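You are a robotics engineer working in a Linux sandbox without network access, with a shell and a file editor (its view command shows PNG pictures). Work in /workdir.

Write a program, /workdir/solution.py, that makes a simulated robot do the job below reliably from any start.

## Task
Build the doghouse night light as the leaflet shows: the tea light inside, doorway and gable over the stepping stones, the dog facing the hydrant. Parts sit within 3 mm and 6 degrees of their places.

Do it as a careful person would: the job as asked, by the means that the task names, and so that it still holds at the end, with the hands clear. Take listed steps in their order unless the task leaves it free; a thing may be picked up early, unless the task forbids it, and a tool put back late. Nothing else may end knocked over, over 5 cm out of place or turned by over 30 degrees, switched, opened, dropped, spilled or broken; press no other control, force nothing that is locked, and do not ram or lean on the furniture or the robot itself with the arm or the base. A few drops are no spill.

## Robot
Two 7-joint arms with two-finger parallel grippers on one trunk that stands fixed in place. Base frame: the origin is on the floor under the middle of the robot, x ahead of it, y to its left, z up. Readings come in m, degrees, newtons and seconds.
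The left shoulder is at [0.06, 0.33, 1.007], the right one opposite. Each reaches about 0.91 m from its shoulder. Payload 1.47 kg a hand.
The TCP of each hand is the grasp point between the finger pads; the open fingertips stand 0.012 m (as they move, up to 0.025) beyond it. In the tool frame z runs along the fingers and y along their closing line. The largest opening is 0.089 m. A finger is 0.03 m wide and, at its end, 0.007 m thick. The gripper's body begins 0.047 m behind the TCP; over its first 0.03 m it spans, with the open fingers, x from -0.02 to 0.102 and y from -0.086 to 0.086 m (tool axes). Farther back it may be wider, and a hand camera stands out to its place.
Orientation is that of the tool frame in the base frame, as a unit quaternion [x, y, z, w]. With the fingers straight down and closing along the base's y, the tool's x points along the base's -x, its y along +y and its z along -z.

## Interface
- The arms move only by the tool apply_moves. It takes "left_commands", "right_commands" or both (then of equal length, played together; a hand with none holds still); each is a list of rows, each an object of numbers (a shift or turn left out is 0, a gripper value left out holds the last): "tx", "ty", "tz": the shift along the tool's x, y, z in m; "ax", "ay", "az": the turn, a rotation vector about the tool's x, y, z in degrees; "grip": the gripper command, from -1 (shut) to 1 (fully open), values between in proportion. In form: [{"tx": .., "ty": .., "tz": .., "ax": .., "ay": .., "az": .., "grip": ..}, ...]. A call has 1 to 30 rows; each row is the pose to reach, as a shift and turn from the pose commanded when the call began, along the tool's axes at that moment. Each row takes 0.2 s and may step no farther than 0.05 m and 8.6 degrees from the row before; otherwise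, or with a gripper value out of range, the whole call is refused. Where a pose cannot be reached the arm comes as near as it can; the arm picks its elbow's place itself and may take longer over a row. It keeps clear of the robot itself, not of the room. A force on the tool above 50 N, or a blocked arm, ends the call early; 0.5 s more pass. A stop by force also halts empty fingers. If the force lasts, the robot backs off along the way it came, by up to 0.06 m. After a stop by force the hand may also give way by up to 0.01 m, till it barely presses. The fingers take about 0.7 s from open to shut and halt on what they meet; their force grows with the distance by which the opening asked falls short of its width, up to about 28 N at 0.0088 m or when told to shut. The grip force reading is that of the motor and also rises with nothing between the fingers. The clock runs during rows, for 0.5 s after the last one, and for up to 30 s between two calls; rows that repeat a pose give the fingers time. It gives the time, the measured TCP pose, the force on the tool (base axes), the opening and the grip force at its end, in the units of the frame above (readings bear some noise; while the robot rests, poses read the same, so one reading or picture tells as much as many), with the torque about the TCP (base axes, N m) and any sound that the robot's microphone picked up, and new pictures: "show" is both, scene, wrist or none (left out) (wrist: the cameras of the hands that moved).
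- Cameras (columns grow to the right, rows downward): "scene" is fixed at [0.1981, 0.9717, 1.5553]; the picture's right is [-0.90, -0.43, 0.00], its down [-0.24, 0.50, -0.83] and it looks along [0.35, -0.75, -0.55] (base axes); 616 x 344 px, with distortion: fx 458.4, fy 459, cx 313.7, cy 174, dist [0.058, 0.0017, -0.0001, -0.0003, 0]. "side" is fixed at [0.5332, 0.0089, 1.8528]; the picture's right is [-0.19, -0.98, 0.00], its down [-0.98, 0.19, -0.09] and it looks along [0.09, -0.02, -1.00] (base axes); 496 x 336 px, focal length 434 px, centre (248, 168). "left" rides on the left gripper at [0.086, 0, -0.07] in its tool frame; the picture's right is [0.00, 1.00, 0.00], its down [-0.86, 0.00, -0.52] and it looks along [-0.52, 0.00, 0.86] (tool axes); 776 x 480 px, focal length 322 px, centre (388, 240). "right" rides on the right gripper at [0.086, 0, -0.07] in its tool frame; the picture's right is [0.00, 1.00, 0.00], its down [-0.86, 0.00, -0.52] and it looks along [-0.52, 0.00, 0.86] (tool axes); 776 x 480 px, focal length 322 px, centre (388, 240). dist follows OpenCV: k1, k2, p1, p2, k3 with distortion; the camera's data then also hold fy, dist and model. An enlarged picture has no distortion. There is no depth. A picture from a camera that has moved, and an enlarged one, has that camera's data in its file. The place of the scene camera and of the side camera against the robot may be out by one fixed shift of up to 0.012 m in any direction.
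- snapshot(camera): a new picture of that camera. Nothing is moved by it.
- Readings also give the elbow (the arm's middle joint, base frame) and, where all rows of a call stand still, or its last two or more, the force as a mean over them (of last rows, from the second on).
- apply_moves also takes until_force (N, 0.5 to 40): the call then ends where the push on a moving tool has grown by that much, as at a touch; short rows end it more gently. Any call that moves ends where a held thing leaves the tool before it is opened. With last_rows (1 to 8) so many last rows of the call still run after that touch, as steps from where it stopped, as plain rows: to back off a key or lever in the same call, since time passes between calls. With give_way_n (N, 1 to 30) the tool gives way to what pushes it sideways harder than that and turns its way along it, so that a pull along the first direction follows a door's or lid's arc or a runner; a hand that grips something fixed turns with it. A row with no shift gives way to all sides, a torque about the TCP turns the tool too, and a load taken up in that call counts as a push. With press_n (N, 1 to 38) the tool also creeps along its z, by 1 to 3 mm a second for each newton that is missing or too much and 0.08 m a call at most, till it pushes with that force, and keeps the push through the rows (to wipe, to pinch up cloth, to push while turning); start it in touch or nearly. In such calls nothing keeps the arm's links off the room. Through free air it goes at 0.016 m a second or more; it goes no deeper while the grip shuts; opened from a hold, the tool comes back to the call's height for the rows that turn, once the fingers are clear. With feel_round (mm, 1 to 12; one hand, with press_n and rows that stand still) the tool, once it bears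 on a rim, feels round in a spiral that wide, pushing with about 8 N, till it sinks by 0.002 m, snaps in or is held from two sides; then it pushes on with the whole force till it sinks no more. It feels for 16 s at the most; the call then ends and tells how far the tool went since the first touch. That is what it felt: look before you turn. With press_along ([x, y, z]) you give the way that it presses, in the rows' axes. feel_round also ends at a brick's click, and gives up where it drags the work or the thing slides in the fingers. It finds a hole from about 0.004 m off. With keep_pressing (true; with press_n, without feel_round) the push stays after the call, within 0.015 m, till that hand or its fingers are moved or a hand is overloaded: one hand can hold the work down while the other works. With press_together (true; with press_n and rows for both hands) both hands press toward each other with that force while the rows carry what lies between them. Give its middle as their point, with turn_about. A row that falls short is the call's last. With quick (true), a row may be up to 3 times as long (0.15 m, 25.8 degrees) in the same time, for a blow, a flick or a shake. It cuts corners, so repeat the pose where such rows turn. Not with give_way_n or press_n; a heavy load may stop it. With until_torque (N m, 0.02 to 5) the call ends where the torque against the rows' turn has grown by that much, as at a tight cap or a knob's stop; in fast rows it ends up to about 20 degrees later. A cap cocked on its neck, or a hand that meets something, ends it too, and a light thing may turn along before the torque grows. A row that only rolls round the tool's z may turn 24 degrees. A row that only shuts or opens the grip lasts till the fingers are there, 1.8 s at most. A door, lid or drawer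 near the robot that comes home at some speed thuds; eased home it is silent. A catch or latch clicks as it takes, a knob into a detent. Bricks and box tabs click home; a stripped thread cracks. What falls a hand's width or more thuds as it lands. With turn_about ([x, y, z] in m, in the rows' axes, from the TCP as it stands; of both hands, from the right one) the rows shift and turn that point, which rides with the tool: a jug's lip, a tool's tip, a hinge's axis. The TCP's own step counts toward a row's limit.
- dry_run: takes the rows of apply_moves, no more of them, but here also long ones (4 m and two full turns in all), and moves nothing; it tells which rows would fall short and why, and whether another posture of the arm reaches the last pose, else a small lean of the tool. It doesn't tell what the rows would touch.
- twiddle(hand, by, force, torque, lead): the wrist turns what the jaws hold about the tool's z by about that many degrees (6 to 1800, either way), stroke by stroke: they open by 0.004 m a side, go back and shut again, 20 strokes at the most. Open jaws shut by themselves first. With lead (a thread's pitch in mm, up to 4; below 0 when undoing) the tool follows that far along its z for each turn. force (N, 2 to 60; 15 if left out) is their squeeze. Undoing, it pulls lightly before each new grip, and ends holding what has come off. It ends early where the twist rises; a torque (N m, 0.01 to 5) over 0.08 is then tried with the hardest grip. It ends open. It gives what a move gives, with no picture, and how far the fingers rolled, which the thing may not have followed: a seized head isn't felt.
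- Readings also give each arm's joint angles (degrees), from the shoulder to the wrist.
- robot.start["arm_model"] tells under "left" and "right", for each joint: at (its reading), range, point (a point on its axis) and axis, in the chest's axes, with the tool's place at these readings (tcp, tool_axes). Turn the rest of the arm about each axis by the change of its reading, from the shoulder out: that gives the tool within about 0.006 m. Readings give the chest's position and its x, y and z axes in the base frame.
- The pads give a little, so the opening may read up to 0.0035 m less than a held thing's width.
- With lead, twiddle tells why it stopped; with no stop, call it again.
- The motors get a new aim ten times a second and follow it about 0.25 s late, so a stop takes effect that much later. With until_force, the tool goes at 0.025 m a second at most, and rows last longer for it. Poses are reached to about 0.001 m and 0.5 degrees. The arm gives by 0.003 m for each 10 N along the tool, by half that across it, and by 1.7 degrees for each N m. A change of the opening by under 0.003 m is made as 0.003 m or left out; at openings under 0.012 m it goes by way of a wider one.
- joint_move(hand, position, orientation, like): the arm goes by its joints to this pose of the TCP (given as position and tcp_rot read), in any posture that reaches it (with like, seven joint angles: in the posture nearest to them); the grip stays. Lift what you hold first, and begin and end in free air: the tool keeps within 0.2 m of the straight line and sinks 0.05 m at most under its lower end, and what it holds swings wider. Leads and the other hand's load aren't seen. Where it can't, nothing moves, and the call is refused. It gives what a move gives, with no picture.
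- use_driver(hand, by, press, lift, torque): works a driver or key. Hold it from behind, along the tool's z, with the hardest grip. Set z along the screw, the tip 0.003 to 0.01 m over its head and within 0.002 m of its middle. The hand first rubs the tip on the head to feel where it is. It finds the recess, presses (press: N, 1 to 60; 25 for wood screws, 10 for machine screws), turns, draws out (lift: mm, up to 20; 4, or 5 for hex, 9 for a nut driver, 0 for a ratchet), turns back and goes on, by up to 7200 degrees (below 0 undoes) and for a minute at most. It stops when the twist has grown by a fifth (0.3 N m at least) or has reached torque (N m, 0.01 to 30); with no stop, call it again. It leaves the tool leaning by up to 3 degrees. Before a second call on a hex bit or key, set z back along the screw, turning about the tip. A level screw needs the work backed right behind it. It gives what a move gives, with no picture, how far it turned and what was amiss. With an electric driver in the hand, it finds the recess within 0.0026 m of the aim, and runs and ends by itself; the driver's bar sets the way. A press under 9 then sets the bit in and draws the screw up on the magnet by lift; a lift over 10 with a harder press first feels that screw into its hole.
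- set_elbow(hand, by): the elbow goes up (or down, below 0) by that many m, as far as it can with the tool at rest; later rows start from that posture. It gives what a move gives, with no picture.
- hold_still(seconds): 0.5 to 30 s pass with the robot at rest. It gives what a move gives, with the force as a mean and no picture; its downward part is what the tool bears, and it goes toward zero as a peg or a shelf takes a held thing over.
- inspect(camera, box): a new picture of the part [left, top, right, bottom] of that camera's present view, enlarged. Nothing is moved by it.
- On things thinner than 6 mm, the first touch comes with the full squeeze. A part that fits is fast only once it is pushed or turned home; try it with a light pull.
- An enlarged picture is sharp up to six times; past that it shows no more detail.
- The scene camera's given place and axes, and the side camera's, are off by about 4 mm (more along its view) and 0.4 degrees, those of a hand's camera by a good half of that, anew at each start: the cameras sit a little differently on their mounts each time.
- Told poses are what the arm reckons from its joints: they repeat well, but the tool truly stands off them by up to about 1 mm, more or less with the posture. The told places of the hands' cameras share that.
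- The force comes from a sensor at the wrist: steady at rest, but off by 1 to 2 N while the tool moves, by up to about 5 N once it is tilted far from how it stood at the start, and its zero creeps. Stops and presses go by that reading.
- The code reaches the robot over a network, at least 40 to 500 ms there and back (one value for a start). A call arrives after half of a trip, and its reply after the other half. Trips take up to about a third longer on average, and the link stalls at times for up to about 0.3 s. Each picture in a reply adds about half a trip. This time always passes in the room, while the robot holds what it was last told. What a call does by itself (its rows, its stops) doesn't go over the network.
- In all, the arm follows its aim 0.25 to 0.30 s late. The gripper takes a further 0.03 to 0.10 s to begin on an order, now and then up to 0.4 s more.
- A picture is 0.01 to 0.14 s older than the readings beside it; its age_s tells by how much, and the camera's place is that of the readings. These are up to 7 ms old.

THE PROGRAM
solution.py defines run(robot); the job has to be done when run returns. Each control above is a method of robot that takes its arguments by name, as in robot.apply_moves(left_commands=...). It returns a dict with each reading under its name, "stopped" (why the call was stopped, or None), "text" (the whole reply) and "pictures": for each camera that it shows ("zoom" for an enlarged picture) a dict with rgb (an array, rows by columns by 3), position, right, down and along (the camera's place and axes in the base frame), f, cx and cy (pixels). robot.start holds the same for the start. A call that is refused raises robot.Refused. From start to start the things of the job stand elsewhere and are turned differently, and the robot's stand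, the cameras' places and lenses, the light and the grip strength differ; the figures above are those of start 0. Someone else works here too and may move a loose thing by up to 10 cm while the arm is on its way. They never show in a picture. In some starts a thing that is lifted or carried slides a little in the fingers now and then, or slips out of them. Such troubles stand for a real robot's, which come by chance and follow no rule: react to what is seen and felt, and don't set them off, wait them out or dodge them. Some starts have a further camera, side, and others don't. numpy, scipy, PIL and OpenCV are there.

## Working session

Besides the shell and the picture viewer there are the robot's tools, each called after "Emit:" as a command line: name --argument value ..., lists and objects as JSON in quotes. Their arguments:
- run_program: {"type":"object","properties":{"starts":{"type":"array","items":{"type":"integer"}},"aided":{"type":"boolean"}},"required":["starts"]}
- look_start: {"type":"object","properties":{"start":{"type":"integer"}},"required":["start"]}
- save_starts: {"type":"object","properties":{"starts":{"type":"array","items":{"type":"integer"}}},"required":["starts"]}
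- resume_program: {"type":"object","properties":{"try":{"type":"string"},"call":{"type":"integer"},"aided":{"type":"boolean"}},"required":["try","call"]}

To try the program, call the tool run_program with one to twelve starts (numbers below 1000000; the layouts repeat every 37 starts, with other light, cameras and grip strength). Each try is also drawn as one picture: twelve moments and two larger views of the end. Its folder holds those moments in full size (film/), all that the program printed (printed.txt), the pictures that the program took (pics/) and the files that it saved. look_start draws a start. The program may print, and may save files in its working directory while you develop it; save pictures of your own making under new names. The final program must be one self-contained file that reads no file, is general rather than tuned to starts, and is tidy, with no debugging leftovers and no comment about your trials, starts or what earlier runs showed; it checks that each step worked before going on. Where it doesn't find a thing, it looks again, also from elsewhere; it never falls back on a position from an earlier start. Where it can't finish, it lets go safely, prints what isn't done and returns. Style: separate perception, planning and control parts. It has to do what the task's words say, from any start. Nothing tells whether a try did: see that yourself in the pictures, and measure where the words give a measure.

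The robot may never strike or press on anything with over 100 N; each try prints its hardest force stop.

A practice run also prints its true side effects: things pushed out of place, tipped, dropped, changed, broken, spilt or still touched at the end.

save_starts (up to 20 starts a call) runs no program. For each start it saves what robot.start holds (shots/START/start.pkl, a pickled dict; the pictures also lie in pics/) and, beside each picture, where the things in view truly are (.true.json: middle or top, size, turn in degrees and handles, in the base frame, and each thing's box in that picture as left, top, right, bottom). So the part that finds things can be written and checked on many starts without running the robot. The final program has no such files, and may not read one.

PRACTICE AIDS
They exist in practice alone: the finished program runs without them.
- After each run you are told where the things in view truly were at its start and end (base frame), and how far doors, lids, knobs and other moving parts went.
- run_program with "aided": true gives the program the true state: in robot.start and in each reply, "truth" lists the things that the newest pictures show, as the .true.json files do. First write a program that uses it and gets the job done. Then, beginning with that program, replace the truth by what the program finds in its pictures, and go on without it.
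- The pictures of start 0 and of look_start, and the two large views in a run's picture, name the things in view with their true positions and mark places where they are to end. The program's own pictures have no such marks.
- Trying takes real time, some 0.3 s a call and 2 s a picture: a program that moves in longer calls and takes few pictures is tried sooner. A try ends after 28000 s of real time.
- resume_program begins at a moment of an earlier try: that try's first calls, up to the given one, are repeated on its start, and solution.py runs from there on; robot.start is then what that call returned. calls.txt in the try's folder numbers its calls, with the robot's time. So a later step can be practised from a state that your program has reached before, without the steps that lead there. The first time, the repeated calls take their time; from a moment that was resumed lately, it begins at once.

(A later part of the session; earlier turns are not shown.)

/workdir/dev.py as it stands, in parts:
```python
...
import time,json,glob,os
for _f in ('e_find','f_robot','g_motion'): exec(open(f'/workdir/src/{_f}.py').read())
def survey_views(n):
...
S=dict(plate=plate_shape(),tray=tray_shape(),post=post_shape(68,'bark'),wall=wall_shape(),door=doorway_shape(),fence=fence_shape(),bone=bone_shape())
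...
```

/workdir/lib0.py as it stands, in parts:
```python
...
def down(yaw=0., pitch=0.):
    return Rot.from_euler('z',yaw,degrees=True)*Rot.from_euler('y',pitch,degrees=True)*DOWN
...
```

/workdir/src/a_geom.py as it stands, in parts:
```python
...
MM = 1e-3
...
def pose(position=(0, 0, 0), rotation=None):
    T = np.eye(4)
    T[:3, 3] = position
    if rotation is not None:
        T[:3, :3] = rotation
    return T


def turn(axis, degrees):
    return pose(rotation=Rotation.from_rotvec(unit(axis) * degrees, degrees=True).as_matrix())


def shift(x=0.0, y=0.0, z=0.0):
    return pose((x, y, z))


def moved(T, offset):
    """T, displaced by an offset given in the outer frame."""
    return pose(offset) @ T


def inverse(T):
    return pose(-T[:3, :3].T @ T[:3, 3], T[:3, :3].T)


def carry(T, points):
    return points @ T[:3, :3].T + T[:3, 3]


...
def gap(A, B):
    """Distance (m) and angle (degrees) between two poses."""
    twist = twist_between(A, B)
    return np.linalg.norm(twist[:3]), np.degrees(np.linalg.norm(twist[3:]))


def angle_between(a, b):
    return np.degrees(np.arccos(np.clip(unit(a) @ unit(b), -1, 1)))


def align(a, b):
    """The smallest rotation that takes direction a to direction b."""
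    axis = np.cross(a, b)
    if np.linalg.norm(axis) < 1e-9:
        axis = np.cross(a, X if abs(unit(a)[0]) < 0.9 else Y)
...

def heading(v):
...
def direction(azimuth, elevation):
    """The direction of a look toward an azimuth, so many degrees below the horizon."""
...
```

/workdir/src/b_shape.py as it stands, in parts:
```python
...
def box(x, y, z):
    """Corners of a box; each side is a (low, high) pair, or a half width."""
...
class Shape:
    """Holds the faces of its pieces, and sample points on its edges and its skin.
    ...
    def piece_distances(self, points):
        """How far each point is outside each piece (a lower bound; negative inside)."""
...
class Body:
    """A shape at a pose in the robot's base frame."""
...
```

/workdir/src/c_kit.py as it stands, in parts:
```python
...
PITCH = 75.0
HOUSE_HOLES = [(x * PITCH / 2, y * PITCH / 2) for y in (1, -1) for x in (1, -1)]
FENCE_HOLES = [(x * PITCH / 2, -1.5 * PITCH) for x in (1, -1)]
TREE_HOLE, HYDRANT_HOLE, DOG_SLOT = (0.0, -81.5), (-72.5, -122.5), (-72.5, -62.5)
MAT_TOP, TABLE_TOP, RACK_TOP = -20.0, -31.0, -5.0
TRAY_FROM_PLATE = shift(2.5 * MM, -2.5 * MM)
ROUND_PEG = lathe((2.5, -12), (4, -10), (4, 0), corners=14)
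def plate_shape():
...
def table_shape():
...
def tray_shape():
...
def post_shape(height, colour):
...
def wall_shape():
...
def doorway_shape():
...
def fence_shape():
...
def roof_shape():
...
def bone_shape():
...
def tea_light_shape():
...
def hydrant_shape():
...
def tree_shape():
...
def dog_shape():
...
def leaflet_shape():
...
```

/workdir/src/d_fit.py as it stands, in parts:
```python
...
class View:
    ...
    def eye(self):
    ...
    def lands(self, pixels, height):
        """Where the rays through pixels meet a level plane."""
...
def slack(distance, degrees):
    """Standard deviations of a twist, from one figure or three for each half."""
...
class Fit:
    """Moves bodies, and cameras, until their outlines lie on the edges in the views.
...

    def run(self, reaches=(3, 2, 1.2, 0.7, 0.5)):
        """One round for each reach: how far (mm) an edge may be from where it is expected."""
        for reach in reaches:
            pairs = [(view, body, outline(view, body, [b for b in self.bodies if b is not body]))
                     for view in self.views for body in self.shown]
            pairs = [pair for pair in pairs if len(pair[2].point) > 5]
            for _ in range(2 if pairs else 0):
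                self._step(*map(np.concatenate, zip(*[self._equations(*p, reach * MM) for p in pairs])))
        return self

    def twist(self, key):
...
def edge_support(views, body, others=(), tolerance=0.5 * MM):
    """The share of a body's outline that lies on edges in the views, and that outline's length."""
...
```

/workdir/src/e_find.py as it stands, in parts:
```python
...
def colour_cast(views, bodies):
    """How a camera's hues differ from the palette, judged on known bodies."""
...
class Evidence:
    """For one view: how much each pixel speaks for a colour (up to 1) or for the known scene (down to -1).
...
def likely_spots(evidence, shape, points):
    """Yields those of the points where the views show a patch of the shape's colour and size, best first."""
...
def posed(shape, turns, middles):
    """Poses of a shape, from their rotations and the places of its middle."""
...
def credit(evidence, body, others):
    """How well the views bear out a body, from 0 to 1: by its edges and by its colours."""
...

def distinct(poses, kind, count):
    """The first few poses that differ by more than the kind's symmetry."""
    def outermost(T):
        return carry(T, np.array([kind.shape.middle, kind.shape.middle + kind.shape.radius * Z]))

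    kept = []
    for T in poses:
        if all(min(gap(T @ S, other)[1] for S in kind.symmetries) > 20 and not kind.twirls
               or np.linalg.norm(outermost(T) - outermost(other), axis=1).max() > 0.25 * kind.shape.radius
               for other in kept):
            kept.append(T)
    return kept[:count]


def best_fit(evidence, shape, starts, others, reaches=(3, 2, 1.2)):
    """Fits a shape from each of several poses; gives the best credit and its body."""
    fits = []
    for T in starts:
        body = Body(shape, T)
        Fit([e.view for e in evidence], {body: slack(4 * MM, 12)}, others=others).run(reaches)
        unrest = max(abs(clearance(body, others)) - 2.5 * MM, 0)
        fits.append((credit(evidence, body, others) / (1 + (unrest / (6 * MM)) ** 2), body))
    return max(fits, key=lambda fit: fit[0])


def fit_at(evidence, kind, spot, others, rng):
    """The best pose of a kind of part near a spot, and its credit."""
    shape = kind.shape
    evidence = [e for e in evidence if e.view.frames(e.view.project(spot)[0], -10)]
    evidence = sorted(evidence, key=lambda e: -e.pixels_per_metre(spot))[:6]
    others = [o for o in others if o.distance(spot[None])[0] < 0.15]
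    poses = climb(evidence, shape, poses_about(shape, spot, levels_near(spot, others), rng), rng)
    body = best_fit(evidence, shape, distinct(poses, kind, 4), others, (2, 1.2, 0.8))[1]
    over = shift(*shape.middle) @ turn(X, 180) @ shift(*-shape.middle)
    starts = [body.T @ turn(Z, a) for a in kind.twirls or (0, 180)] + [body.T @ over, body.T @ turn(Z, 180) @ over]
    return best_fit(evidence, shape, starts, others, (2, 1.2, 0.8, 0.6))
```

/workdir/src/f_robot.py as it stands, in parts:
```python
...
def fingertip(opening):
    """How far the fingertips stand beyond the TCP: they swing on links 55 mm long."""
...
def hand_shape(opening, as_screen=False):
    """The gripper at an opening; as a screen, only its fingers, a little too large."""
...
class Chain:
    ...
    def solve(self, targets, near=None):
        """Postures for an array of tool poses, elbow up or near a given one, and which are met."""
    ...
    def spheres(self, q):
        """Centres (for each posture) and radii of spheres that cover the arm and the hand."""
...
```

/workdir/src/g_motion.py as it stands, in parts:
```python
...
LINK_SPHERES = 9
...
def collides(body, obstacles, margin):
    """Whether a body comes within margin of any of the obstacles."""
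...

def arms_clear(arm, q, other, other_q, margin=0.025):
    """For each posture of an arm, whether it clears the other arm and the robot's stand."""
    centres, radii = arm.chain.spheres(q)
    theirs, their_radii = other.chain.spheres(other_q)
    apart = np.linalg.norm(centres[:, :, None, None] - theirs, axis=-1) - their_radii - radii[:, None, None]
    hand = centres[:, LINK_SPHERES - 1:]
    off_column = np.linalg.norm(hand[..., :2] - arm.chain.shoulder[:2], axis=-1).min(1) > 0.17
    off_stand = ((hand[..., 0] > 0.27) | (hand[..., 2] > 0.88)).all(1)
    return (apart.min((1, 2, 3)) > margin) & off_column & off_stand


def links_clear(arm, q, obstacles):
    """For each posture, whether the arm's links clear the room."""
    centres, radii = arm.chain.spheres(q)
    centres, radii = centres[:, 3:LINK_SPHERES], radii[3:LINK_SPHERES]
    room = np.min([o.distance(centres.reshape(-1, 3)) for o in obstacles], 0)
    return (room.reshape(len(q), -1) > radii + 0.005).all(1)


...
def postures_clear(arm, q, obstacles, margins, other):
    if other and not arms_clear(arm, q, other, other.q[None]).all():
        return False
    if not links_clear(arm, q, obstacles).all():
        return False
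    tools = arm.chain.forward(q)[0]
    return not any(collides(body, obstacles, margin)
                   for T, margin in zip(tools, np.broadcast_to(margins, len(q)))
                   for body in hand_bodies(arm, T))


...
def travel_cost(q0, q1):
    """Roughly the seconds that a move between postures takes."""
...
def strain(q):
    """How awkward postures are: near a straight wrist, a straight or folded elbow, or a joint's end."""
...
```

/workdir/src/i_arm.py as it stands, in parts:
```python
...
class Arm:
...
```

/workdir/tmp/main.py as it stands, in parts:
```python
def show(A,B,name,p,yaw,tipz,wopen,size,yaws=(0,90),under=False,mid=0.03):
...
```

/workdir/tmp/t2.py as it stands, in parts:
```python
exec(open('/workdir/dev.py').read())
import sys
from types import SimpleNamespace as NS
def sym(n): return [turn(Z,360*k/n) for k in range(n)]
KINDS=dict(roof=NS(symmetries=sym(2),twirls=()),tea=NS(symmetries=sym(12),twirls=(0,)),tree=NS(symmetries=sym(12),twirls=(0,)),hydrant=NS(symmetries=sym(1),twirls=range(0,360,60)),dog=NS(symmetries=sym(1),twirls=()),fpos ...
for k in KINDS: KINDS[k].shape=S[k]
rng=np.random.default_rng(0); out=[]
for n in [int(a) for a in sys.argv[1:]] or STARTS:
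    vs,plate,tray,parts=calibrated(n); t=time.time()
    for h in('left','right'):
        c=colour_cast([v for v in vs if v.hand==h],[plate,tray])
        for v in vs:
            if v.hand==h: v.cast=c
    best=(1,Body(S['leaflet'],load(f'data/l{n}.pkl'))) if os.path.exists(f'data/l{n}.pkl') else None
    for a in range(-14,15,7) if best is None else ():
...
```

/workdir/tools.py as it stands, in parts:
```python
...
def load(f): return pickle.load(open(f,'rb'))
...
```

View /workdir/tmp/m3.png

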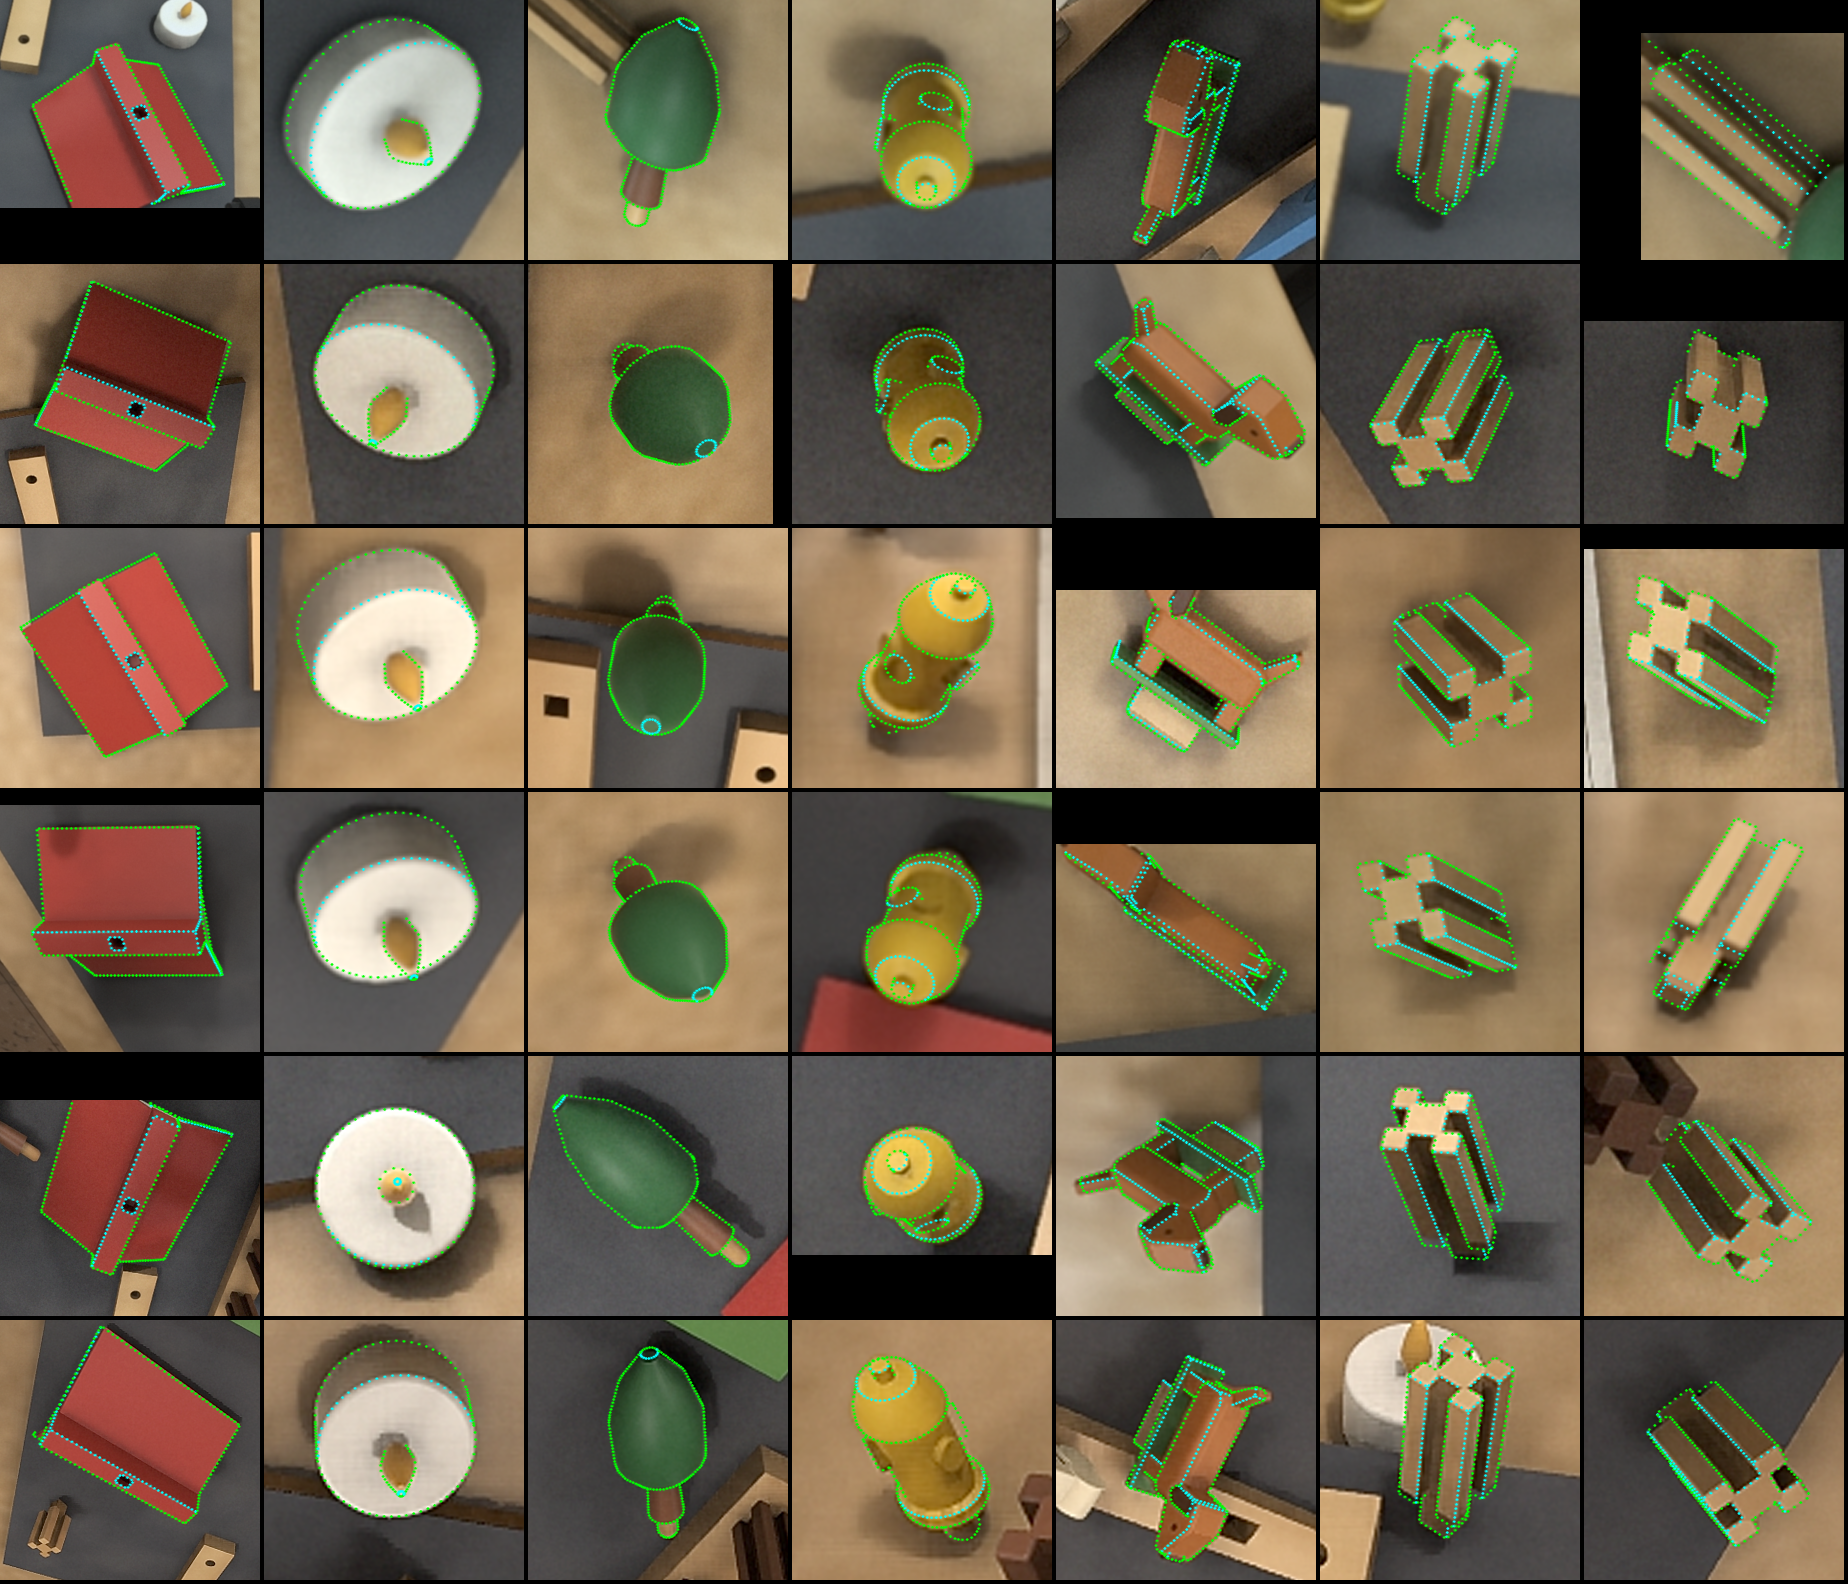

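```bash
cd /workdir && cat >> src/c_kit.py <<'E'


@dataclass(eq=False)
class Site:
    """Where jaws get a hold: their closing axis, their width (mm) and the patch (a flat box) that they press."""
    axis: np.ndarray
    width: float
    patch: np.ndarray
    flaw: float = 0.0


@dataclass(eq=False)
class Kind:
    """folds: in how many turns about z the part is the same. twirls: turns in which it only looks alike."""
    name: str
    shape: Shape
    folds: int
    sites: list
    twirls: tuple = ()
    stands: bool = False

    @property
    def symmetries(self):
        return [turn(Z, 360 * k / self.folds) for k in range(self.folds)]


def sites_round(width, heights, flaw=0.0):
    return [Site(direction(a, 0), width, carry(turn(Z, a), box(0, 2, heights)), flaw) for a in range(0, 180, 30)]


def post_kind(name, height, colour):
    sites = [Site(X, 18, box(0, 9, (0, height))), Site(Y, 18, box(9, 0, (0, height)))]
    return Kind(name, post_shape(height, colour), 4, sites, twirls=(0, 30, 60))


def panel_kind(name, shape, face, edge):
    sites = [Site(Y, 5, box(face[0], 0, face[1])), Site(X, 65, box(0, 2.5, edge), flaw=4)]
    return Kind(name, shape, 2, sites)


ROUND = 12
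TEA_LIGHT = Kind("tea light", tea_light_shape(), ROUND, sites_round(38, (1, 17)), stands=True)
HOUSE_POST = post_kind("house post", 68, "bark")
FENCE_POST = post_kind("fence post", 38, "wood")
WALL = panel_kind("window wall", wall_shape(), (25, (44, 65)), (20, 62))
DOORWAY = panel_kind("doorway wall", doorway_shape(), (25, (46, 65)), (20, 62))
FENCE = panel_kind("picket fence", fence_shape(), (19, (10, 31)), (14, 29))
ROOF = Kind("roof", roof_shape(), 2, [Site(X, 16, box(0, 22, (34, 52)))], stands=True)
BONE = Kind("bone sign", bone_shape(), 2, [Site(Y, 12, box(20, 0, (0, 18))), Site(X, 55, box(0, 5, (4, 14)), 4)])
TREE = Kind("tree", tree_shape(), ROUND, sites_round(34, (28, 46)))
HYDRANT = Kind("hydrant", hydrant_shape(), 1, [Site(Y, 20, box(3, 0, (13, 27)))] + sites_round(22, (13, 27), 2),
               twirls=tuple(range(0, 360, 30)))
DOG = Kind("dog", dog_shape(), 1, [Site(Y, 12, box((-18, 9), 0, (12, 24))),
                                   Site(X, 59.3, box((3.3, 3.4), 3, (26, 33)), flaw=6)])


def at(x, y, z=0.0, yaw=0.0):
    """A pose from millimetres and degrees."""
    return shift(x * MM, y * MM, z * MM) @ turn(Z, yaw)


# The leaflet's steps: the kind of part, its pose on the plate, and how far (mm) it slides in.
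HALF = PITCH / 2
STEPS = [
    (TEA_LIGHT, at(0, 0, -6), 6),
    *[(HOUSE_POST, at(x, y), 12) for x, y in HOUSE_HOLES],
    (WALL, at(HALF, 0, yaw=90), 68), (WALL, at(0, HALF), 68), (WALL, at(0, -HALF), 68),
    (DOORWAY, at(-HALF, 0, yaw=90), 68),
    *[(FENCE_POST, at(x, y), 12) for x, y in FENCE_HOLES],
    (FENCE, at(HALF, -PITCH, yaw=90), 68), (FENCE, at(-HALF, -PITCH, yaw=90), 68), (FENCE, at(0, -3 * HALF), 38),
    (ROOF, at(0, 0, 68, yaw=90), 8),
    (BONE, at(0, 0, 120, yaw=90), 12),
    (TREE, at(*TREE_HOLE), 12), (DOG, at(*DOG_SLOT, yaw=-90), 12), (HYDRANT, at(*HYDRANT_HOLE), 12),
]

# The seats in the tray's racks, in the same form, and the parts that come standing in them.
RACK_SEATS = [
    *[(HOUSE_POST, at(95, y, RACK_TOP), 12) for y in (-195, -245, -295, -345)],
    *[(FENCE_POST, at(95, y, RACK_TOP), 12) for y in (-395, -445)],
    *[(WALL, at(90, y, -18.3, 90), 13.3) for y in (150, 245, 340)], (DOORWAY, at(5, 150, -18.3, 90), 13.3),
    *[(FENCE, at(x, y, -18.3, 90), 13.3) for x, y in ((5, 245), (5, 340), (-85, 150))],
    (BONE, at(-85, 340, RACK_TOP + 2, 90), 10),
    *[(DOG, at(-85, 245, RACK_TOP, yaw), 12) for yaw in (90, -90)],
    *[(kind, at(5, y, RACK_TOP, yaw), 12) for y in (-357, -423)
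      for kind, yaw in ((TREE, 0), (HYDRANT, 0), (HYDRANT, 120), (HYDRANT, 240))],
]
RACKED = (HOUSE_POST, WALL, DOORWAY, FENCE, BONE)
E
python3 - <<'E'
s=open('/workdir/src/e_find.py').read()
i=s.index("def distinct("); j=s.index("def best_fit")
s=s[:i]+'''def distinct(poses, kind):
    """Those poses that differ from the ones before them, by more than the kind's symmetry."""
    kept = []
    for T in poses:
        gaps = [gap(T @ S, other) for S in kind.symmetries for other in kept]
        if not any(distance < 3 * MM and angle < 18 for distance, angle in gaps):
            kept.append(T)
    return kept


'''+s[j:]
s=s.replace("distinct(poses, kind, 4)","distinct(poses, kind)[:4]")
open('/workdir/src/e_find.py','w').write(s)
E
cat > src/e_scene.py <<'E'


# ======================================================================
# Perception: what is known of the table
# ======================================================================

CONVINCING = 0.43


@dataclass(eq=False)
class Part(Body):
    """A part of the kit. Its pose is None while it is not known."""
    kind: Kind
    studied: bool = False

    def put(self, T):
        """Takes a pose; a round part gets the turn about its axis that keeps its y axis level."""
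        if T is not None and self.kind.folds == ROUND and abs(T[2, 2]) < 0.99:
            T = T @ turn(Z, heading(T[2, :2]))
        self.T = T


@dataclass(eq=False)
class Seat:
    """A place for a kind of part on a host, and how far the part slides in (0 where it is just laid down)."""
    kind: Kind
    host: Body
    local: np.ndarray
    depth: float

    @property
    def T(self):
        return self.host.T @ self.local

    def misfit(self, T):
        """How far (m, degrees) a part at T is from sitting here."""
        if self.kind.folds == ROUND:
            return np.linalg.norm(T[:3, 3] - self.T[:3, 3]), angle_between(T[:3, 2], self.T[:3, 2])
        return min((gap(self.T @ S, T) for S in self.kind.symmetries), key=lambda g: g[1])

    def engages(self, T):
        """Whether a part at T is in this seat, home or not."""
        x, y, z = carry(inverse(self.T), T[:3, 3])
        return np.hypot(x, y) < 3 * MM and -3 * MM < z < self.depth - MM and T[2, 2] > 0.97


class Scene:
    def __init__(self, plate):
        self.plate = plate
        self.tray = Body(tray_shape(), plate.T @ TRAY_FROM_PLATE)
        self.table = Body(table_shape(), self.tray.T)
        sheet = leaflet_shape()
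        room = np.vstack([carry(at(x, -20, TABLE_TOP, yaw), sheet.corners) for x in (185, 250) for yaw in (-15, 15)])
        self.leaflet = Body(Shape([(room / MM, "white")], spacing=20.0), self.tray.T)
        self.clutter = []
        self.parts = [Part(kind.shape, None, kind) for kind, _, _ in STEPS]
        self.racks = [Seat(kind, self.tray, T, depth * MM) for kind, T, depth in RACK_SEATS]
        self.seats = [Seat(kind, plate, T, depth * MM) for kind, T, depth in STEPS]
        roof = next(part for part in self.parts if part.kind is ROOF)
        sign = next(seat for seat in self.seats if seat.kind is BONE)
        sign.host, sign.local = roof, at(0, 0, 52)
        self.built = {}
        self.held = None
        self.rng = np.random.default_rng(0)

    @property
    def ground(self):
        return [self.table, self.tray, self.plate]

    def placed(self, *but):
        """The parts whose places are known, but for these and the one in a hand."""
        return [p for p in self.parts if p.T is not None and p is not self.held and p not in but]

    def loose(self, *but):
        return [part for part in self.placed(*but) if part not in self.built.values()]

    def obstacles(self, *but):
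        return [*self.ground, self.leaflet, *self.clutter, *self.placed(*but)]

    def near(self, point, distance, *but):
        return [part for part in self.placed(*but) if part.distance(point[None])[0] < distance]

    def evidence(self, views, *but):
        standing = self.placed(*but) + [p for p in [self.held] if p and p not in but]
        return [Evidence(view, self.ground, standing, [self.leaflet, *self.clutter]) for view in views]

    def grid(self, x, y, heights, step):
        """Points over a stretch of the table, which is given in millimetres on the tray."""
        axes = [np.linspace(low, high, round((high - low) / step) + 1) for low, high in (x, y)]
        return carry(self.tray.T, np.stack(np.meshgrid(*axes, heights), -1).reshape(-1, 3) * MM)

    def seat_of(self, part):
        """The seat that a part is in, or else one that stands for the place where it lies."""
        seats = [s for s in self.racks + self.seats if s.kind is part.kind and s.host.T is not None]
        depth = next((seat.depth for seat in seats if seat.engages(part.T)), 0.0)
        return Seat(part.kind, part, np.eye(4), depth)

    def guides(self, seat):
        """The posts in whose grooves a wall or a fence runs."""
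        posts = [p for p in self.built.values() if p.kind in (HOUSE_POST, FENCE_POST)]
        ends = carry(seat.T, np.outer((-HALF, HALF), X) * MM)
        found = [p for end in ends for p in posts if np.linalg.norm(p.T[:3, 3] - end) < 5 * MM]
        return found if len(found) == 2 and seat.depth > 0.02 else []

    def true_pose(self, seat):
        """The pose for a part in a seat; between posts it follows their grooves as they stand."""
        posts = self.guides(seat)
        if not posts:
            return seat.T
        mouths = []
        for post, side in zip(posts, (1, -1)):
            inward = np.round(side * seat.T[:3, 0] @ post.T[:3, :3])
            mouths.append(carry(inverse(seat.T) @ post.T, 7 * MM * inward + post.shape.high[2] * Z))
        return seat.T @ shift(*np.mean(mouths, 0)[:2]) @ turn(Z, heading(mouths[1] - mouths[0]))

    def calibrate(self, views):
        """Fits plate, tray and racked parts to the first views; gives each hand's camera error and colour cast."""
        cameras = dict(view_slack=slack(0.7 * MM, 0.1), mount_slack=slack(3 * MM, 0.35))
        level = slack(4 * MM, (0.05, 0.05, 1))
        fit = Fit(views, {self.plate: level}, **cameras).run((8, 5, 3, 2))
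        self.tray.T = self.plate.T @ TRAY_FROM_PLATE
        racked = self._fill_racks()
        fit = Fit(views, {self.plate: level, self.tray: level}, others=racked, **cameras).go_on_from(fit)
        fit.run((4, 3, 2, 1.2, 0.8))
        self.table.T = self.tray.T
        casts = {hand: colour_cast([v for v in views if v.hand == hand], [self.plate, self.tray])
                 for hand in {view.hand for view in views}}
        for view in views:
            view.cast = casts[view.hand]
        self.leaflet = fit_leaflet(views, self.tray) or self.leaflet
        self.review(views, self._fill_racks(), slack(0.5 * MM, 1))
        return {hand: (fit.twist(hand), cast) for hand, cast in casts.items()}

    def _fill_racks(self):
        for kind in RACKED:
            for part, seat in zip([p for p in self.parts if p.kind is kind], [s for s in self.racks if s.kind is kind]):
                part.T, part.studied = seat.T, True
        return self.placed()

    def anchor(self, views, *but):
        """Sets the cameras of views right by the plate, the tray and what is built."""
        built = [part for part in self.built.values() if part not in but]
        others = self.placed(*but) + [p for p in [self.held] if p]
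        Fit(views, {}, [self.plate, self.tray, *built], others, view_slack=slack(1.2 * MM, 0.12)).run((3, 2, 1, 0.6))

    def review(self, views, parts, give=slack(MM, 2)):
        """Refits the parts that show in the views, and forgets those that are not where they were; gives these."""
        gone = []
        for part in parts:
            others = self.obstacles(part)
            if edge_support(views, part, others)[1] > 3 * part.shape.radius:
                trial = Body(part.shape, part.T)
                Fit(views, {trial: give}, others=others).run((2, 1.2, 0.8, 0.6))
                if credit(self.evidence(views, part), trial, others) > 0.3:
                    part.put(trial.T)
                else:
                    gone.append(part)
        for part in gone:
            part.last_seen, part.T, part.studied = part.middle, None, False
        return gone

    def search(self, views, part, points, tries=8):
        """Looks in the views for a part near some points; tells whether it is found."""
        evidence, others = self.evidence(views, part), self.obstacles(part)
        points = points[np.min([o.distance(points) for o in others], 0) > MM]
        best, body = 0.0, None
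        for spot in itertools.islice(likely_spots(evidence, part.shape, points), tries):
            best, body = max((best, body), fit_at(evidence, part.kind, spot, others, self.rng), key=lambda f: f[0])
            if best > 1.2 * CONVINCING:
                break
        if best > CONVINCING:
            part.put(body.T)
        return best > CONVINCING
E
cat >> src/e_find.py <<'E'


def fit_plate(view):
    """The base plate, from the largest green patches in a view; None if it does not show."""
    shape, rgb = plate_shape(), view.rgb.astype(np.float32) + 8
    green = (rgb[..., 1] > 1.12 * rgb[..., 0]) & (rgb[..., 1] > 1.4 * rgb[..., 2])
    green = cv2.morphologyEx(green.astype(np.uint8), cv2.MORPH_OPEN, np.ones((3, 3)))
    patches = cv2.findContours(green, cv2.RETR_EXTERNAL, cv2.CHAIN_APPROX_NONE)[0]
    fits = []
    for patch in sorted(patches, key=cv2.contourArea)[-2:]:
        rim = view.lands(patch[:, 0].astype(float), PLATE_HEIGHT - 5 * MM)[:, :2] / MM
        (x, y), (width, length), yaw = cv2.minAreaRect(rim.astype(np.float32))
        for quarter in (1, 3) if width > length else (0, 2):
            plate = Body(shape, at(x, y, PLATE_HEIGHT / MM, yaw + 90 * quarter) @ shift(*-shape.middle[:2]))
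            Fit([view], {plate: slack(0.01, (0.1, 0.1, 4))}).run((8, 6, 4, 3, 2, 1.5))
            fits.append((edge_support([view], plate, tolerance=1.2 * MM)[0], plate))
    support, plate = max(fits, key=lambda fit: fit[0], default=(0, None))
    return plate if support > 0.7 else None


def fit_leaflet(views, tray):
    """The leaflet on its stand behind the tray; None if it does not show."""
    shape, fits = leaflet_shape(), []
    for x, yaw in itertools.product((200, 235), range(-14, 15, 7)):
        leaflet = Body(shape, tray.T @ at(x, -20, TABLE_TOP + 1, yaw))
        Fit(views, {leaflet: slack((0.03, 0.03, MM), (0.1, 0.1, 5))}).run((25, 14, 8, 4, 2))
        fits.append((edge_support(views, leaflet, tolerance=2 * MM)[0], leaflet))
    support, leaflet = max(fits, key=lambda fit: fit[0])
    return leaflet if support > 0.6 else None
E
python3 - <<'E'
s=open('/workdir/src/c_kit.py').read()
s=s.replace("TRAY_FROM_PLATE =","PLATE_HEIGHT = 0.771\nTRAY_FROM_PLATE =")
open('/workdir/src/c_kit.py','w').write(s)
s=open('/workdir/src/d_fit.py').read()
s=s.replace('''    def run(self, reaches''','''    def go_on_from(self, earlier):
        """Takes over the camera errors that an earlier fit has found."""
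        for key in self.column.keys() - self.free.keys():
            self.state[self.column[key]] = earlier.twist(key)
        return self

    def run(self, reaches''')
open('/workdir/src/d_fit.py','w').write(s)
s=open('/workdir/src/e_scene.py').read()
s=s.replace("    studied: bool = False\n","    studied: bool = False\n    last_seen: np.ndarray = None\n")
open('/workdir/src/e_scene.py','w').write(s)
E
cat > src/h_plan.py <<'E'


# ======================================================================
# Planning: grips, and the way of a part to its seat
# ======================================================================

STAND_OFF = 45 * MM
HOVER = 10 * MM


@dataclass(eq=False)
class Grip:
    """The tool's pose in the frame of a part, the width between the jaws, and how poor the hold is."""
    tool: np.ndarray
    width: float
    flaw: float


class Approach:
    """One attitude of the hand at a site of a part; its grips differ in where the pads lie."""

    def __init__(self, kind, site, side, lean):
        self.kind, self.site = kind, site
        axis = side * site.axis
        self.attitude = turn(axis, lean) @ pose(rotation=np.column_stack([np.cross(axis, -Z), axis, -Z]))
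        self.tool = moved(self.attitude, site.patch.mean(0) * MM) @ shift(z=-15 * MM)
        self.flaw = site.flaw + (lean / 35) ** 2

    @functools.cached_property
    def grips(self):
        weights = np.array(list(itertools.product(np.linspace(1 / 24, 23 / 24, 12), repeat=3)))
        corners = self.site.patch * MM @ self.attitude[:3, :3]
        patch = corners[0] + weights @ (corners[[4, 2, 1]] - corners[0])
        width, grips = self.site.width * MM, []
        hand = hand_shape(width + 1.2 * MM)
        for bite, aside in itertools.product(np.array((21, 16, 12, 8, 4)) * MM, np.array((0, 6, -6, 12, -12)) * MM):
            tip = patch[:, 2].min() + bite
            bitten = patch[patch[:, 2] < tip]
            middle = np.mean([bitten[:, 0].mean(), patch[:, 0].mean()]) + aside
            held = bitten[np.abs(bitten[:, 0] - middle) < 14 * MM][:, ::2]
            if len(held) > 10 and tip < patch[:, 2].max() + 9 * MM:
                tool = self.attitude @ shift(middle, patch[:, 1].mean(), tip - fingertip(width))
                if not collides(Body(hand, tool), [Body(self.kind.shape, np.eye(4))], 0.0):
                    spread = np.sqrt(held.var(0).sum()) + 0.3 * MM
                    grips.append(Grip(tool, width, 12 * MM / spread + abs(held[:, 0].mean() - middle) / (8 * MM)))
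        return sorted(grips, key=lambda grip: grip.flaw)


@functools.lru_cache(maxsize=None)
def approaches(kind):
    return [Approach(kind, site, side, lean) for site in kind.sites for side in (1, -1) for lean in range(-90, 91, 15)]


def finger_room(tool, width, depth, obstacles):
    """The opening with which the hand can come to a part, and go off with or without it; or None."""
    shut = hand_shape(width)
    if any(collides(Body(shut, moved(tool, rise * Z)), obstacles, 1.3 * MM)
           for rise in np.arange(0, depth + HOVER, 12 * MM)):
        return None
    for opening in width + np.array((14, 8)) * MM:
        if not any(collides(Body(hand_shape(opening), tool @ shift(z=-back)), obstacles, 1.3 * MM + 0.04 * back)
                   for back in np.linspace(0, STAND_OFF, 4)):
            return opening
    return None


def postures_at(arm, tool, depth, obstacles):
    """The arm's postures at a part, standing off from it and hovering with it; None if one is out of reach."""
    q, met = arm.chain.solve([tool])
    others, also = arm.chain.solve([tool @ shift(z=-STAND_OFF), moved(tool, (depth + HOVER + 0.01) * Z)], near=q[0])
    q = np.vstack([q, others])
    return q if met.all() and also.all() and (links_clear(arm, q, obstacles) & off_stand(arm, q)).all() else None


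@dataclass
class Transfer:
    """An arm takes a part with a grip and brings it to a seat, in one of the turns in which it fits."""
    arm: object
    part: Part
    grip: Grip
    seat: Seat
    symmetry: np.ndarray
    cost: float


class Planner:
    """Finds the next transfer that brings one part nearer to a seat."""

    def __init__(self, scene, arms, part, ignored=()):
        self.scene, self.arms, self.part = scene, arms, part
        self.obstacles = scene.obstacles(part, *ignored)
        self.movable = scene.loose(part, *ignored)
        self.approaches = approaches(part.kind)
        self.reach = functools.lru_cache(maxsize=None)(self._reach)
        self.room = functools.lru_cache(maxsize=None)(self._room)

    def toward(self, goal):
        """Straight to the goal if one grip suits both ends; else by way of a rack, or of a place on the mat."""
        here = self.scene.seat_of(self.part)
        if self.is_pinned(here) or not self.is_free(goal):
            return None
        direct = self.transfer(here, goal)
        if direct and direct.cost < 22:
            return direct
        racks = [(rack, onward) for rack in self.free_racks() for onward in [self.transfer(rack, goal)] if onward]
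        routes = [(first.cost + onward.cost + 4, first) for rack, onward in racks
                  for first in [self.transfer(here, rack)] if first]
        routes += [(direct.cost, direct)] if direct else []
        if not routes and self.can_take(here):
            routes = self.by_the_mat(here, [(goal, 0.0)] + [(rack, onward.cost + 4) for rack, onward in racks])
        return min(routes, key=lambda route: route[0], default=(0, None))[1]

    def aside(self):
        """A transfer that takes the part out of the way."""
        here = self.scene.seat_of(self.part)
        if not self.can_take(here):
            return None
        places = itertools.chain(self.free_racks(), self.resting_places(self.part.T, apart=0.09))
        return next(filter(None, (self.transfer(here, place) for place in places)), None)

    def by_the_mat(self, here, ends):
        routes = []
        for place in self.resting_places(self.part.T):
            first = self.transfer(here, place)
            if first:
                routes += [(first.cost + onward.cost + rest, first) for end, rest in ends
                           for onward in [self.transfer(place, end)] if onward]
            if len(routes) > 5:
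                break
        return routes

    def free_racks(self):
        racks = [s for s in self.scene.racks if s.kind is self.part.kind and not s.engages(self.part.T)]
        return sorted(filter(self.is_free, racks), key=lambda seat: gap(seat.T, self.part.T)[0])

    def is_free(self, seat):
        return not any(collides(Body(self.part.shape, moved(seat.T, rise * Z)), self.movable, MM)
                       for rise in np.arange(0, seat.depth + HOVER, 0.01))

    def is_pinned(self, here):
        """Whether another part lies on this one."""
        return any(collides(Body(self.part.shape, moved(here.T, rise * Z)), self.movable, -MM)
                   for rise in np.arange(0.006, 0.03, 0.006))

    def can_take(self, here):
        return any(self.room(here, 0, grip) for arm in self.arms
                   for a in np.flatnonzero(np.isfinite(self.reach(arm, here, 0)[0]))
                   for grip in self.approaches[a].grips)

    def resting_places(self, T, apart=0.0):
        """Yields seats on free spots of the mat or table, with the part on the side that is nearest to down."""
        shape, tray = self.part.shape, self.scene.tray
        sides = [X, -X, Y, -Y] + [Z] * self.part.kind.stands
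        up = T[:3, :3] @ max(sides, key=lambda side: T[2, :3] @ side + (side is Z))
        attitude = align(up, Z)[:3, :3] @ T[:3, :3]
        spots = np.vstack([self.scene.grid((-135, 105), (-445, 375), [MAT_TOP], 15),
                           self.scene.grid((165, 210), (-445, 375), [TABLE_TOP], 15)])
        room = np.min([o.distance(spots + 0.012 * Z) for o in self.obstacles if o not in (tray, self.scene.table)], 0)
        room = np.minimum(room, tray.shape.piece_distances(carry(inverse(tray.T), spots + 0.012 * Z))[:, 2:].min(1))
        distance = np.linalg.norm(spots - T[:3, 3], axis=1)
        reach = np.min([np.linalg.norm((spots - arm.chain.shoulder)[:, :2], axis=1) for arm in self.arms], 0)
        merit = np.minimum(room - shape.radius, 0.03) - 0.03 * distance - 0.15 * np.abs(reach - 0.54)
        merit[(room < shape.radius) | (distance < apart)] = -np.inf
        for _ in range(6):
            if not np.isfinite(merit.max()):
                return
            spot = spots[merit.argmax()]
            merit[np.linalg.norm(spots - spot, axis=1) < 0.07] = -np.inf
            for yaw in (0, 90, -90, 45, -45, 135, -135, 180):
                place = posed(shape, (turn(Z, yaw)[:3, :3] @ attitude)[None], spot)[0]
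                place[2, 3] = spot[2] - (shape.corners @ place[2, :3]).min()
                yield Seat(self.part.kind, tray, inverse(tray.T) @ place, 0.0)

    def transfer(self, source, target):
        """The cheapest transfer from one seat to another, or None."""
        options, symmetries = [], self.part.kind.symmetries if target.depth else [np.eye(4)]
        for arm in self.arms:
            taking, taking_q = self.reach(arm, source, 0)
            for k in range(len(symmetries) if np.isfinite(taking).any() else 0):
                leaving, leaving_q = self.reach(arm, target, k)
                cost = taking + leaving + 0.3 * (travel_cost(arm.q, taking_q) + travel_cost(taking_q, leaving_q))
                options += [(cost[a] + self.approaches[a].flaw, arm, a, k) for a in np.flatnonzero(np.isfinite(cost))]
        best = None
        for cost, arm, a, k in sorted(options, key=lambda option: option[0]):
            if best and cost + 1 > best.cost:
                break
            for grip in self.approaches[a].grips:
                if best and cost + grip.flaw > best.cost:
                    break
                if self.room(source, 0, grip) and self.room(target, k, grip):
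                    ends = [(source.T, source.depth), (target.T @ symmetries[k], target.depth)]
                    if all(postures_at(arm, T @ grip.tool, depth, self.obstacles) is not None for T, depth in ends):
                        best = Transfer(arm, self.part, grip, target, symmetries[k], cost + grip.flaw)
                    break
        return best

    def _reach(self, arm, seat, k):
        """For each approach to the part in a seat: its cost to the arm (infinite if out of reach) and its posture."""
        tools = seat.T @ self.part.kind.symmetries[k] @ np.array([a.tool for a in self.approaches])
        cost, q = np.full(len(tools), np.inf), np.zeros((len(tools), 7))
        steep = np.flatnonzero((tools[:, 2, 2] < -0.3) & (np.abs(tools[:, 2, 1]) < 0.75))
        if len(steep):
            q[steep], met = arm.chain.solve(tools[steep])
            cost[steep[met]] = (strain(q) + 3 * (1 + tools[:, 2, 2]) + 4 * np.abs(tools[:, 2, 1]))[steep[met]]
        return cost, q

    def _room(self, seat, k, grip):
        tool = seat.T @ self.part.kind.symmetries[k] @ grip.tool
        return finger_room(tool, grip.width, seat.depth, self.obstacles)


def next_transfer(scene, arms, parts, seat):
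    """The next transfer that serves to get one of these parts into a seat; it may be one that clears the way."""
    options = list(filter(None, (Planner(scene, arms, part).toward(seat) for part in parts)))
    if options:
        return min(options, key=lambda transfer: transfer.cost + 100 * (transfer.seat is not seat))
    for part in parts:
        def hindrance(other):
            return min(other.distance(np.array([part.middle, seat.T[:3, 3]])))

        neighbours = sorted((p for p in scene.loose(part) if hindrance(p) < 0.1), key=hindrance)
        for ignored in [[p] for p in neighbours] + [neighbours] * (len(neighbours) > 1):
            if Planner(scene, arms, part, ignored).toward(seat):
                transfer = next(filter(None, (Planner(scene, arms, p).aside() for p in ignored)), None)
                if transfer:
                    return transfer
    return None
E
python3 - <<'E'
s=open('/workdir/src/g_motion.py').read()
i=s.index("def arms_clear"); j=s.index("def links_clear")
s=s[:i]+'''def arms_clear(arm, q, other, other_q, margin=0.025):
    """For each posture of an arm, whether it clears all these postures of the other arm."""
    centres, radii = arm.chain.spheres(q)
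    theirs, their_radii = other.chain.spheres(other_q)
    apart = np.linalg.norm(centres[:, :, None, None] - theirs, axis=-1) - their_radii - radii[:, None, None]
    return apart.min((1, 2, 3)) > margin


def off_stand(arm, q):
    """For each posture, whether the hand clears the arm's own column and the robot's stand."""
    hand = arm.chain.spheres(q)[0][:, LINK_SPHERES - 1:]
    off_column = np.linalg.norm(hand[..., :2] - arm.chain.shoulder[:2], axis=-1).min(1) > 0.17
    return off_column & ((hand[..., 0] > 0.27) | (hand[..., 2] > 0.88)).all(1)


'''+s[j:]
s=s.replace('''    if other and not arms_clear(arm, q, other, other.q[None]).all():
        return False
    if not links_clear(arm, q, obstacles).all():
        return False''','''    if not (arms_clear(arm, q, other, other.q[None]) & off_stand(arm, q) & links_clear(arm, q, obstacles)).all():
        return False''')
open('/workdir/src/g_motion.py','w').write(s)
s=open('/workdir/dev.py').read()
s=s.replace("('e_find','f_robot','g_motion')","('e_find','e_scene','f_robot','g_motion','h_plan','i_arm')")
s+='''
from types import SimpleNamespace as NS
def fake_arms(n=0):
    r=NS(start=load(f'/workdir/shots/{n%37}/start.pkl')); arms=[Arm(r,'left'),Arm(r,'right')]
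    for a in arms: a.q=a.home_q; a.T=a.home
    return arms
KN=dict(roof=ROOF,tea=TEA_LIGHT,tree=TREE,hydrant=HYDRANT,dog=DOG,fpost=FENCE_POST)
def offline_scene(n):
    c=load(f'/workdir/data/c{n}.pkl'); sc=Scene(Body(S['plate'],c['plate'])); sc._fill_racks(); sc.leaflet=Body(S['leaflet'],load(f'/workdir/data/l{n}.pkl'))
    for k,T in load(f'/workdir/data/p{n}.pkl'): next(p for p in sc.parts if p.kind is KN[k] and p.T is None).put(T)
    return sc
'''
open('/workdir/dev.py','w').write(s)
E
cat > tmp/t4.py <<'E'
exec(open('/workdir/dev.py').read())
import sys
for n in [int(a) for a in sys.argv[1:]]:
    sc=offline_scene(n); arms=fake_arms(n); txt=f'{n}: '; t0=time.time()
    for seat in sc.seats:
        for k in range(5):
            t=time.time(); tr=next_transfer(sc,arms,[p for p in sc.loose() if p.kind is seat.kind],seat); t=time.time()-t
            if tr is None: txt+=f' ***{seat.kind.name} NONE {t:.0f}s***'; p=next(p for p in sc.loose() if p.kind is seat.kind); p.T=seat.T; sc.built[seat]=p; break
            a=angle_between((tr.part.T@tr.grip.tool)[:3,2],-Z); tr.part.put(tr.seat.T@tr.symmetry); b=angle_between((tr.seat.T@tr.symmetry@tr.grip.tool)[:3,2],-Z)
            txt+=f" {tr.part.kind.name.split()[0][:4]}{'' if tr.seat is seat else '>RACK' if tr.seat.depth else '>MAT'}:{tr.arm.side[0]}{tr.cost:.0f}"+(f'/{a:.0f}' if a>3 or b>3 else '')+(f'/{b:.0f}' if abs(a-b)>3 else '')+(f'({t:.0f}s)' if t>2 else '')
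            if tr.seat is seat: sc.built[seat]=tr.part; break
    print(txt,f'{time.time()-t0:.0f}s',flush=True)
E
export OMP_NUM_THREADS=1 OPENBLAS_NUM_THREADS=1; (python3 tmp/t4.py 0 1 2 5 9 15 > tmp/o1.txt 2>&1 &  python3 tmp/t4.py 16 19 25 28 30 31 > tmp/o2.txt 2>&1; wait); cat tmp/o1.txt tmp/o2.txt
```

```text
0:  tea:r6/21/0 hous:r4/15 hous:r3 hous:r3 hous:r3 wind:l3/15 wind:l3 wind:l3 door:l2 fenc:r3 fenc:r4/15 pick:r3 pick:l3 pick:l4/15 roof:r3 bone:l3 tree:r6/15 dog:l15 hydr:r8 7s
1:  tea:r8/15 hous:l5/30 hous:r4/15 hous:r4/15 hous:r3 wind:l3 wind:l3 wind:l3 door:l2 fenc:r3 fenc:r4/15 pick:l3 pick:l3 pick:l3 roof:r4/16 bone:l3 tree:r12/30/60 dog:r7/29 hydr:r8 6s
2:  tea:r6 hous:r3/15 hous:r3 hous:r3 hous:r3 wind:l2 wind:l3 wind:l3 door:l2 fenc:r3 fenc:l4/15 pick:l3 pick:l3 pick:l3 roof:r4/12/15 bone:l3 tree:r11/60/30 dog:l12 hydr:r8 6s
5:  tea:r6 hous:r3 hous:r3 hous:r3 hous:r3 wind:l3 wind:l3 wind:l3 door:l2 fenc:r3 fenc:r4/15 pick:r3 pick:l3 pick:l4/15 roof:r2 bone:l3 tree:r12/31/60 dog:r6/29 hydr:r7 5s
9:  tea:r6 hous:r4/15 hous:r3 hous:r3 hous:r3 wind:l2 wind:l3 wind:l3 door:l2 fenc:r3 fenc:r3 pick:l3 pick:l3 pick:l3 roof:r3 bone:l3 tree>MAT:r10/22/15(5s) tree:r11/45 dog:l7/30 hydr:r9 10s
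15:  tea:r5 hous:r3 hous:r3 hous:r3 hous:r3 wind:l3/15 wind:l3 wind:l4/15 door:l3 fenc:r4/15 ***fence post NONE 0s*** pick:r3(2s) pick:l3/15 pick:l4/15 roof:r3 bone:l3/15 tree:r10/46 dog:l14/30 hydr:r6 7s
16:  tea:r8/17(2s) hous:l5/30 hous:r4/15 hous:r4/15 hous:r3 wind:l3 wind:l3 wind:l3 door:l2 fenc:r3 tree>RACK:r20/42/60 fenc:r9/47 pick:l3 pick:l3 pick:l3 roof:r4/15 bone:l3 tree:r4/15(2s) dog:l12/15 hydr:r9 10s
19:  tea:r6 hous:r4/15 hous:r3 hous:r3 hous:r3 wind:l3/15 wind:l3 wind:l3 door:l2 fenc:r3 fenc:r3 pick:r3 pick:l3 pick:l4/15 roof:r4/12/0 bone:l3 tree:r5/15 dog:l13/15 hydr:r8 6s
25:  tea:r6 hous:r4/15 hous:r3 hous:r3 hous:r3 wind:l2 wind:l3 wind:l3 door:l2 fenc:r4/15 fenc:r4/15 pick:l3 pick:l3 pick:l3 roof:r3 bone:l3 tree:r4/14(2s) dog>MAT:l18/29 dog>RACK:l18/45 dog:l6/30 hydr:r11/14 10s
28:  tea:r6 hous:r3/15 hous:r3 hous:r3 hous:r3 wind:l2 wind:l3 wind:l3 door:l2 fenc:r4/15 ***fence post NONE 0s*** pick:l3 pick:l3 pick:l3 roof:r3 bone:l3 tree:r5/16 dog>RACK:l4/15 dog:l7/30 hydr:r6 7s
30:  tea:r8/11/15 hous:l4/15 hous:r4/15 hous:r4/15 hous:r3 wind:l3 wind:l3 wind:l3 door:l2 fenc:r3 fenc:r4/16 pick:l3 pick:l3 pick:l3 roof:l3 bone:l3 tree:r11/61/30 ***dog NONE 1s*** hydr:r7 6s
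31:  tea:r8/15 hous:l5/30 hous:r4/15 hous:r4/15 hous:r3 wind:l3 wind:l3 wind:l3 door:l2 fenc:r3 fenc:r3 pick:l3 pick:l3 pick:l3 roof:l3 bone:l3 tree>RACK:r9/30/60(4s) tree:r4/15(2s) dog:l9/19/30 hydr:r12/15 10s
```

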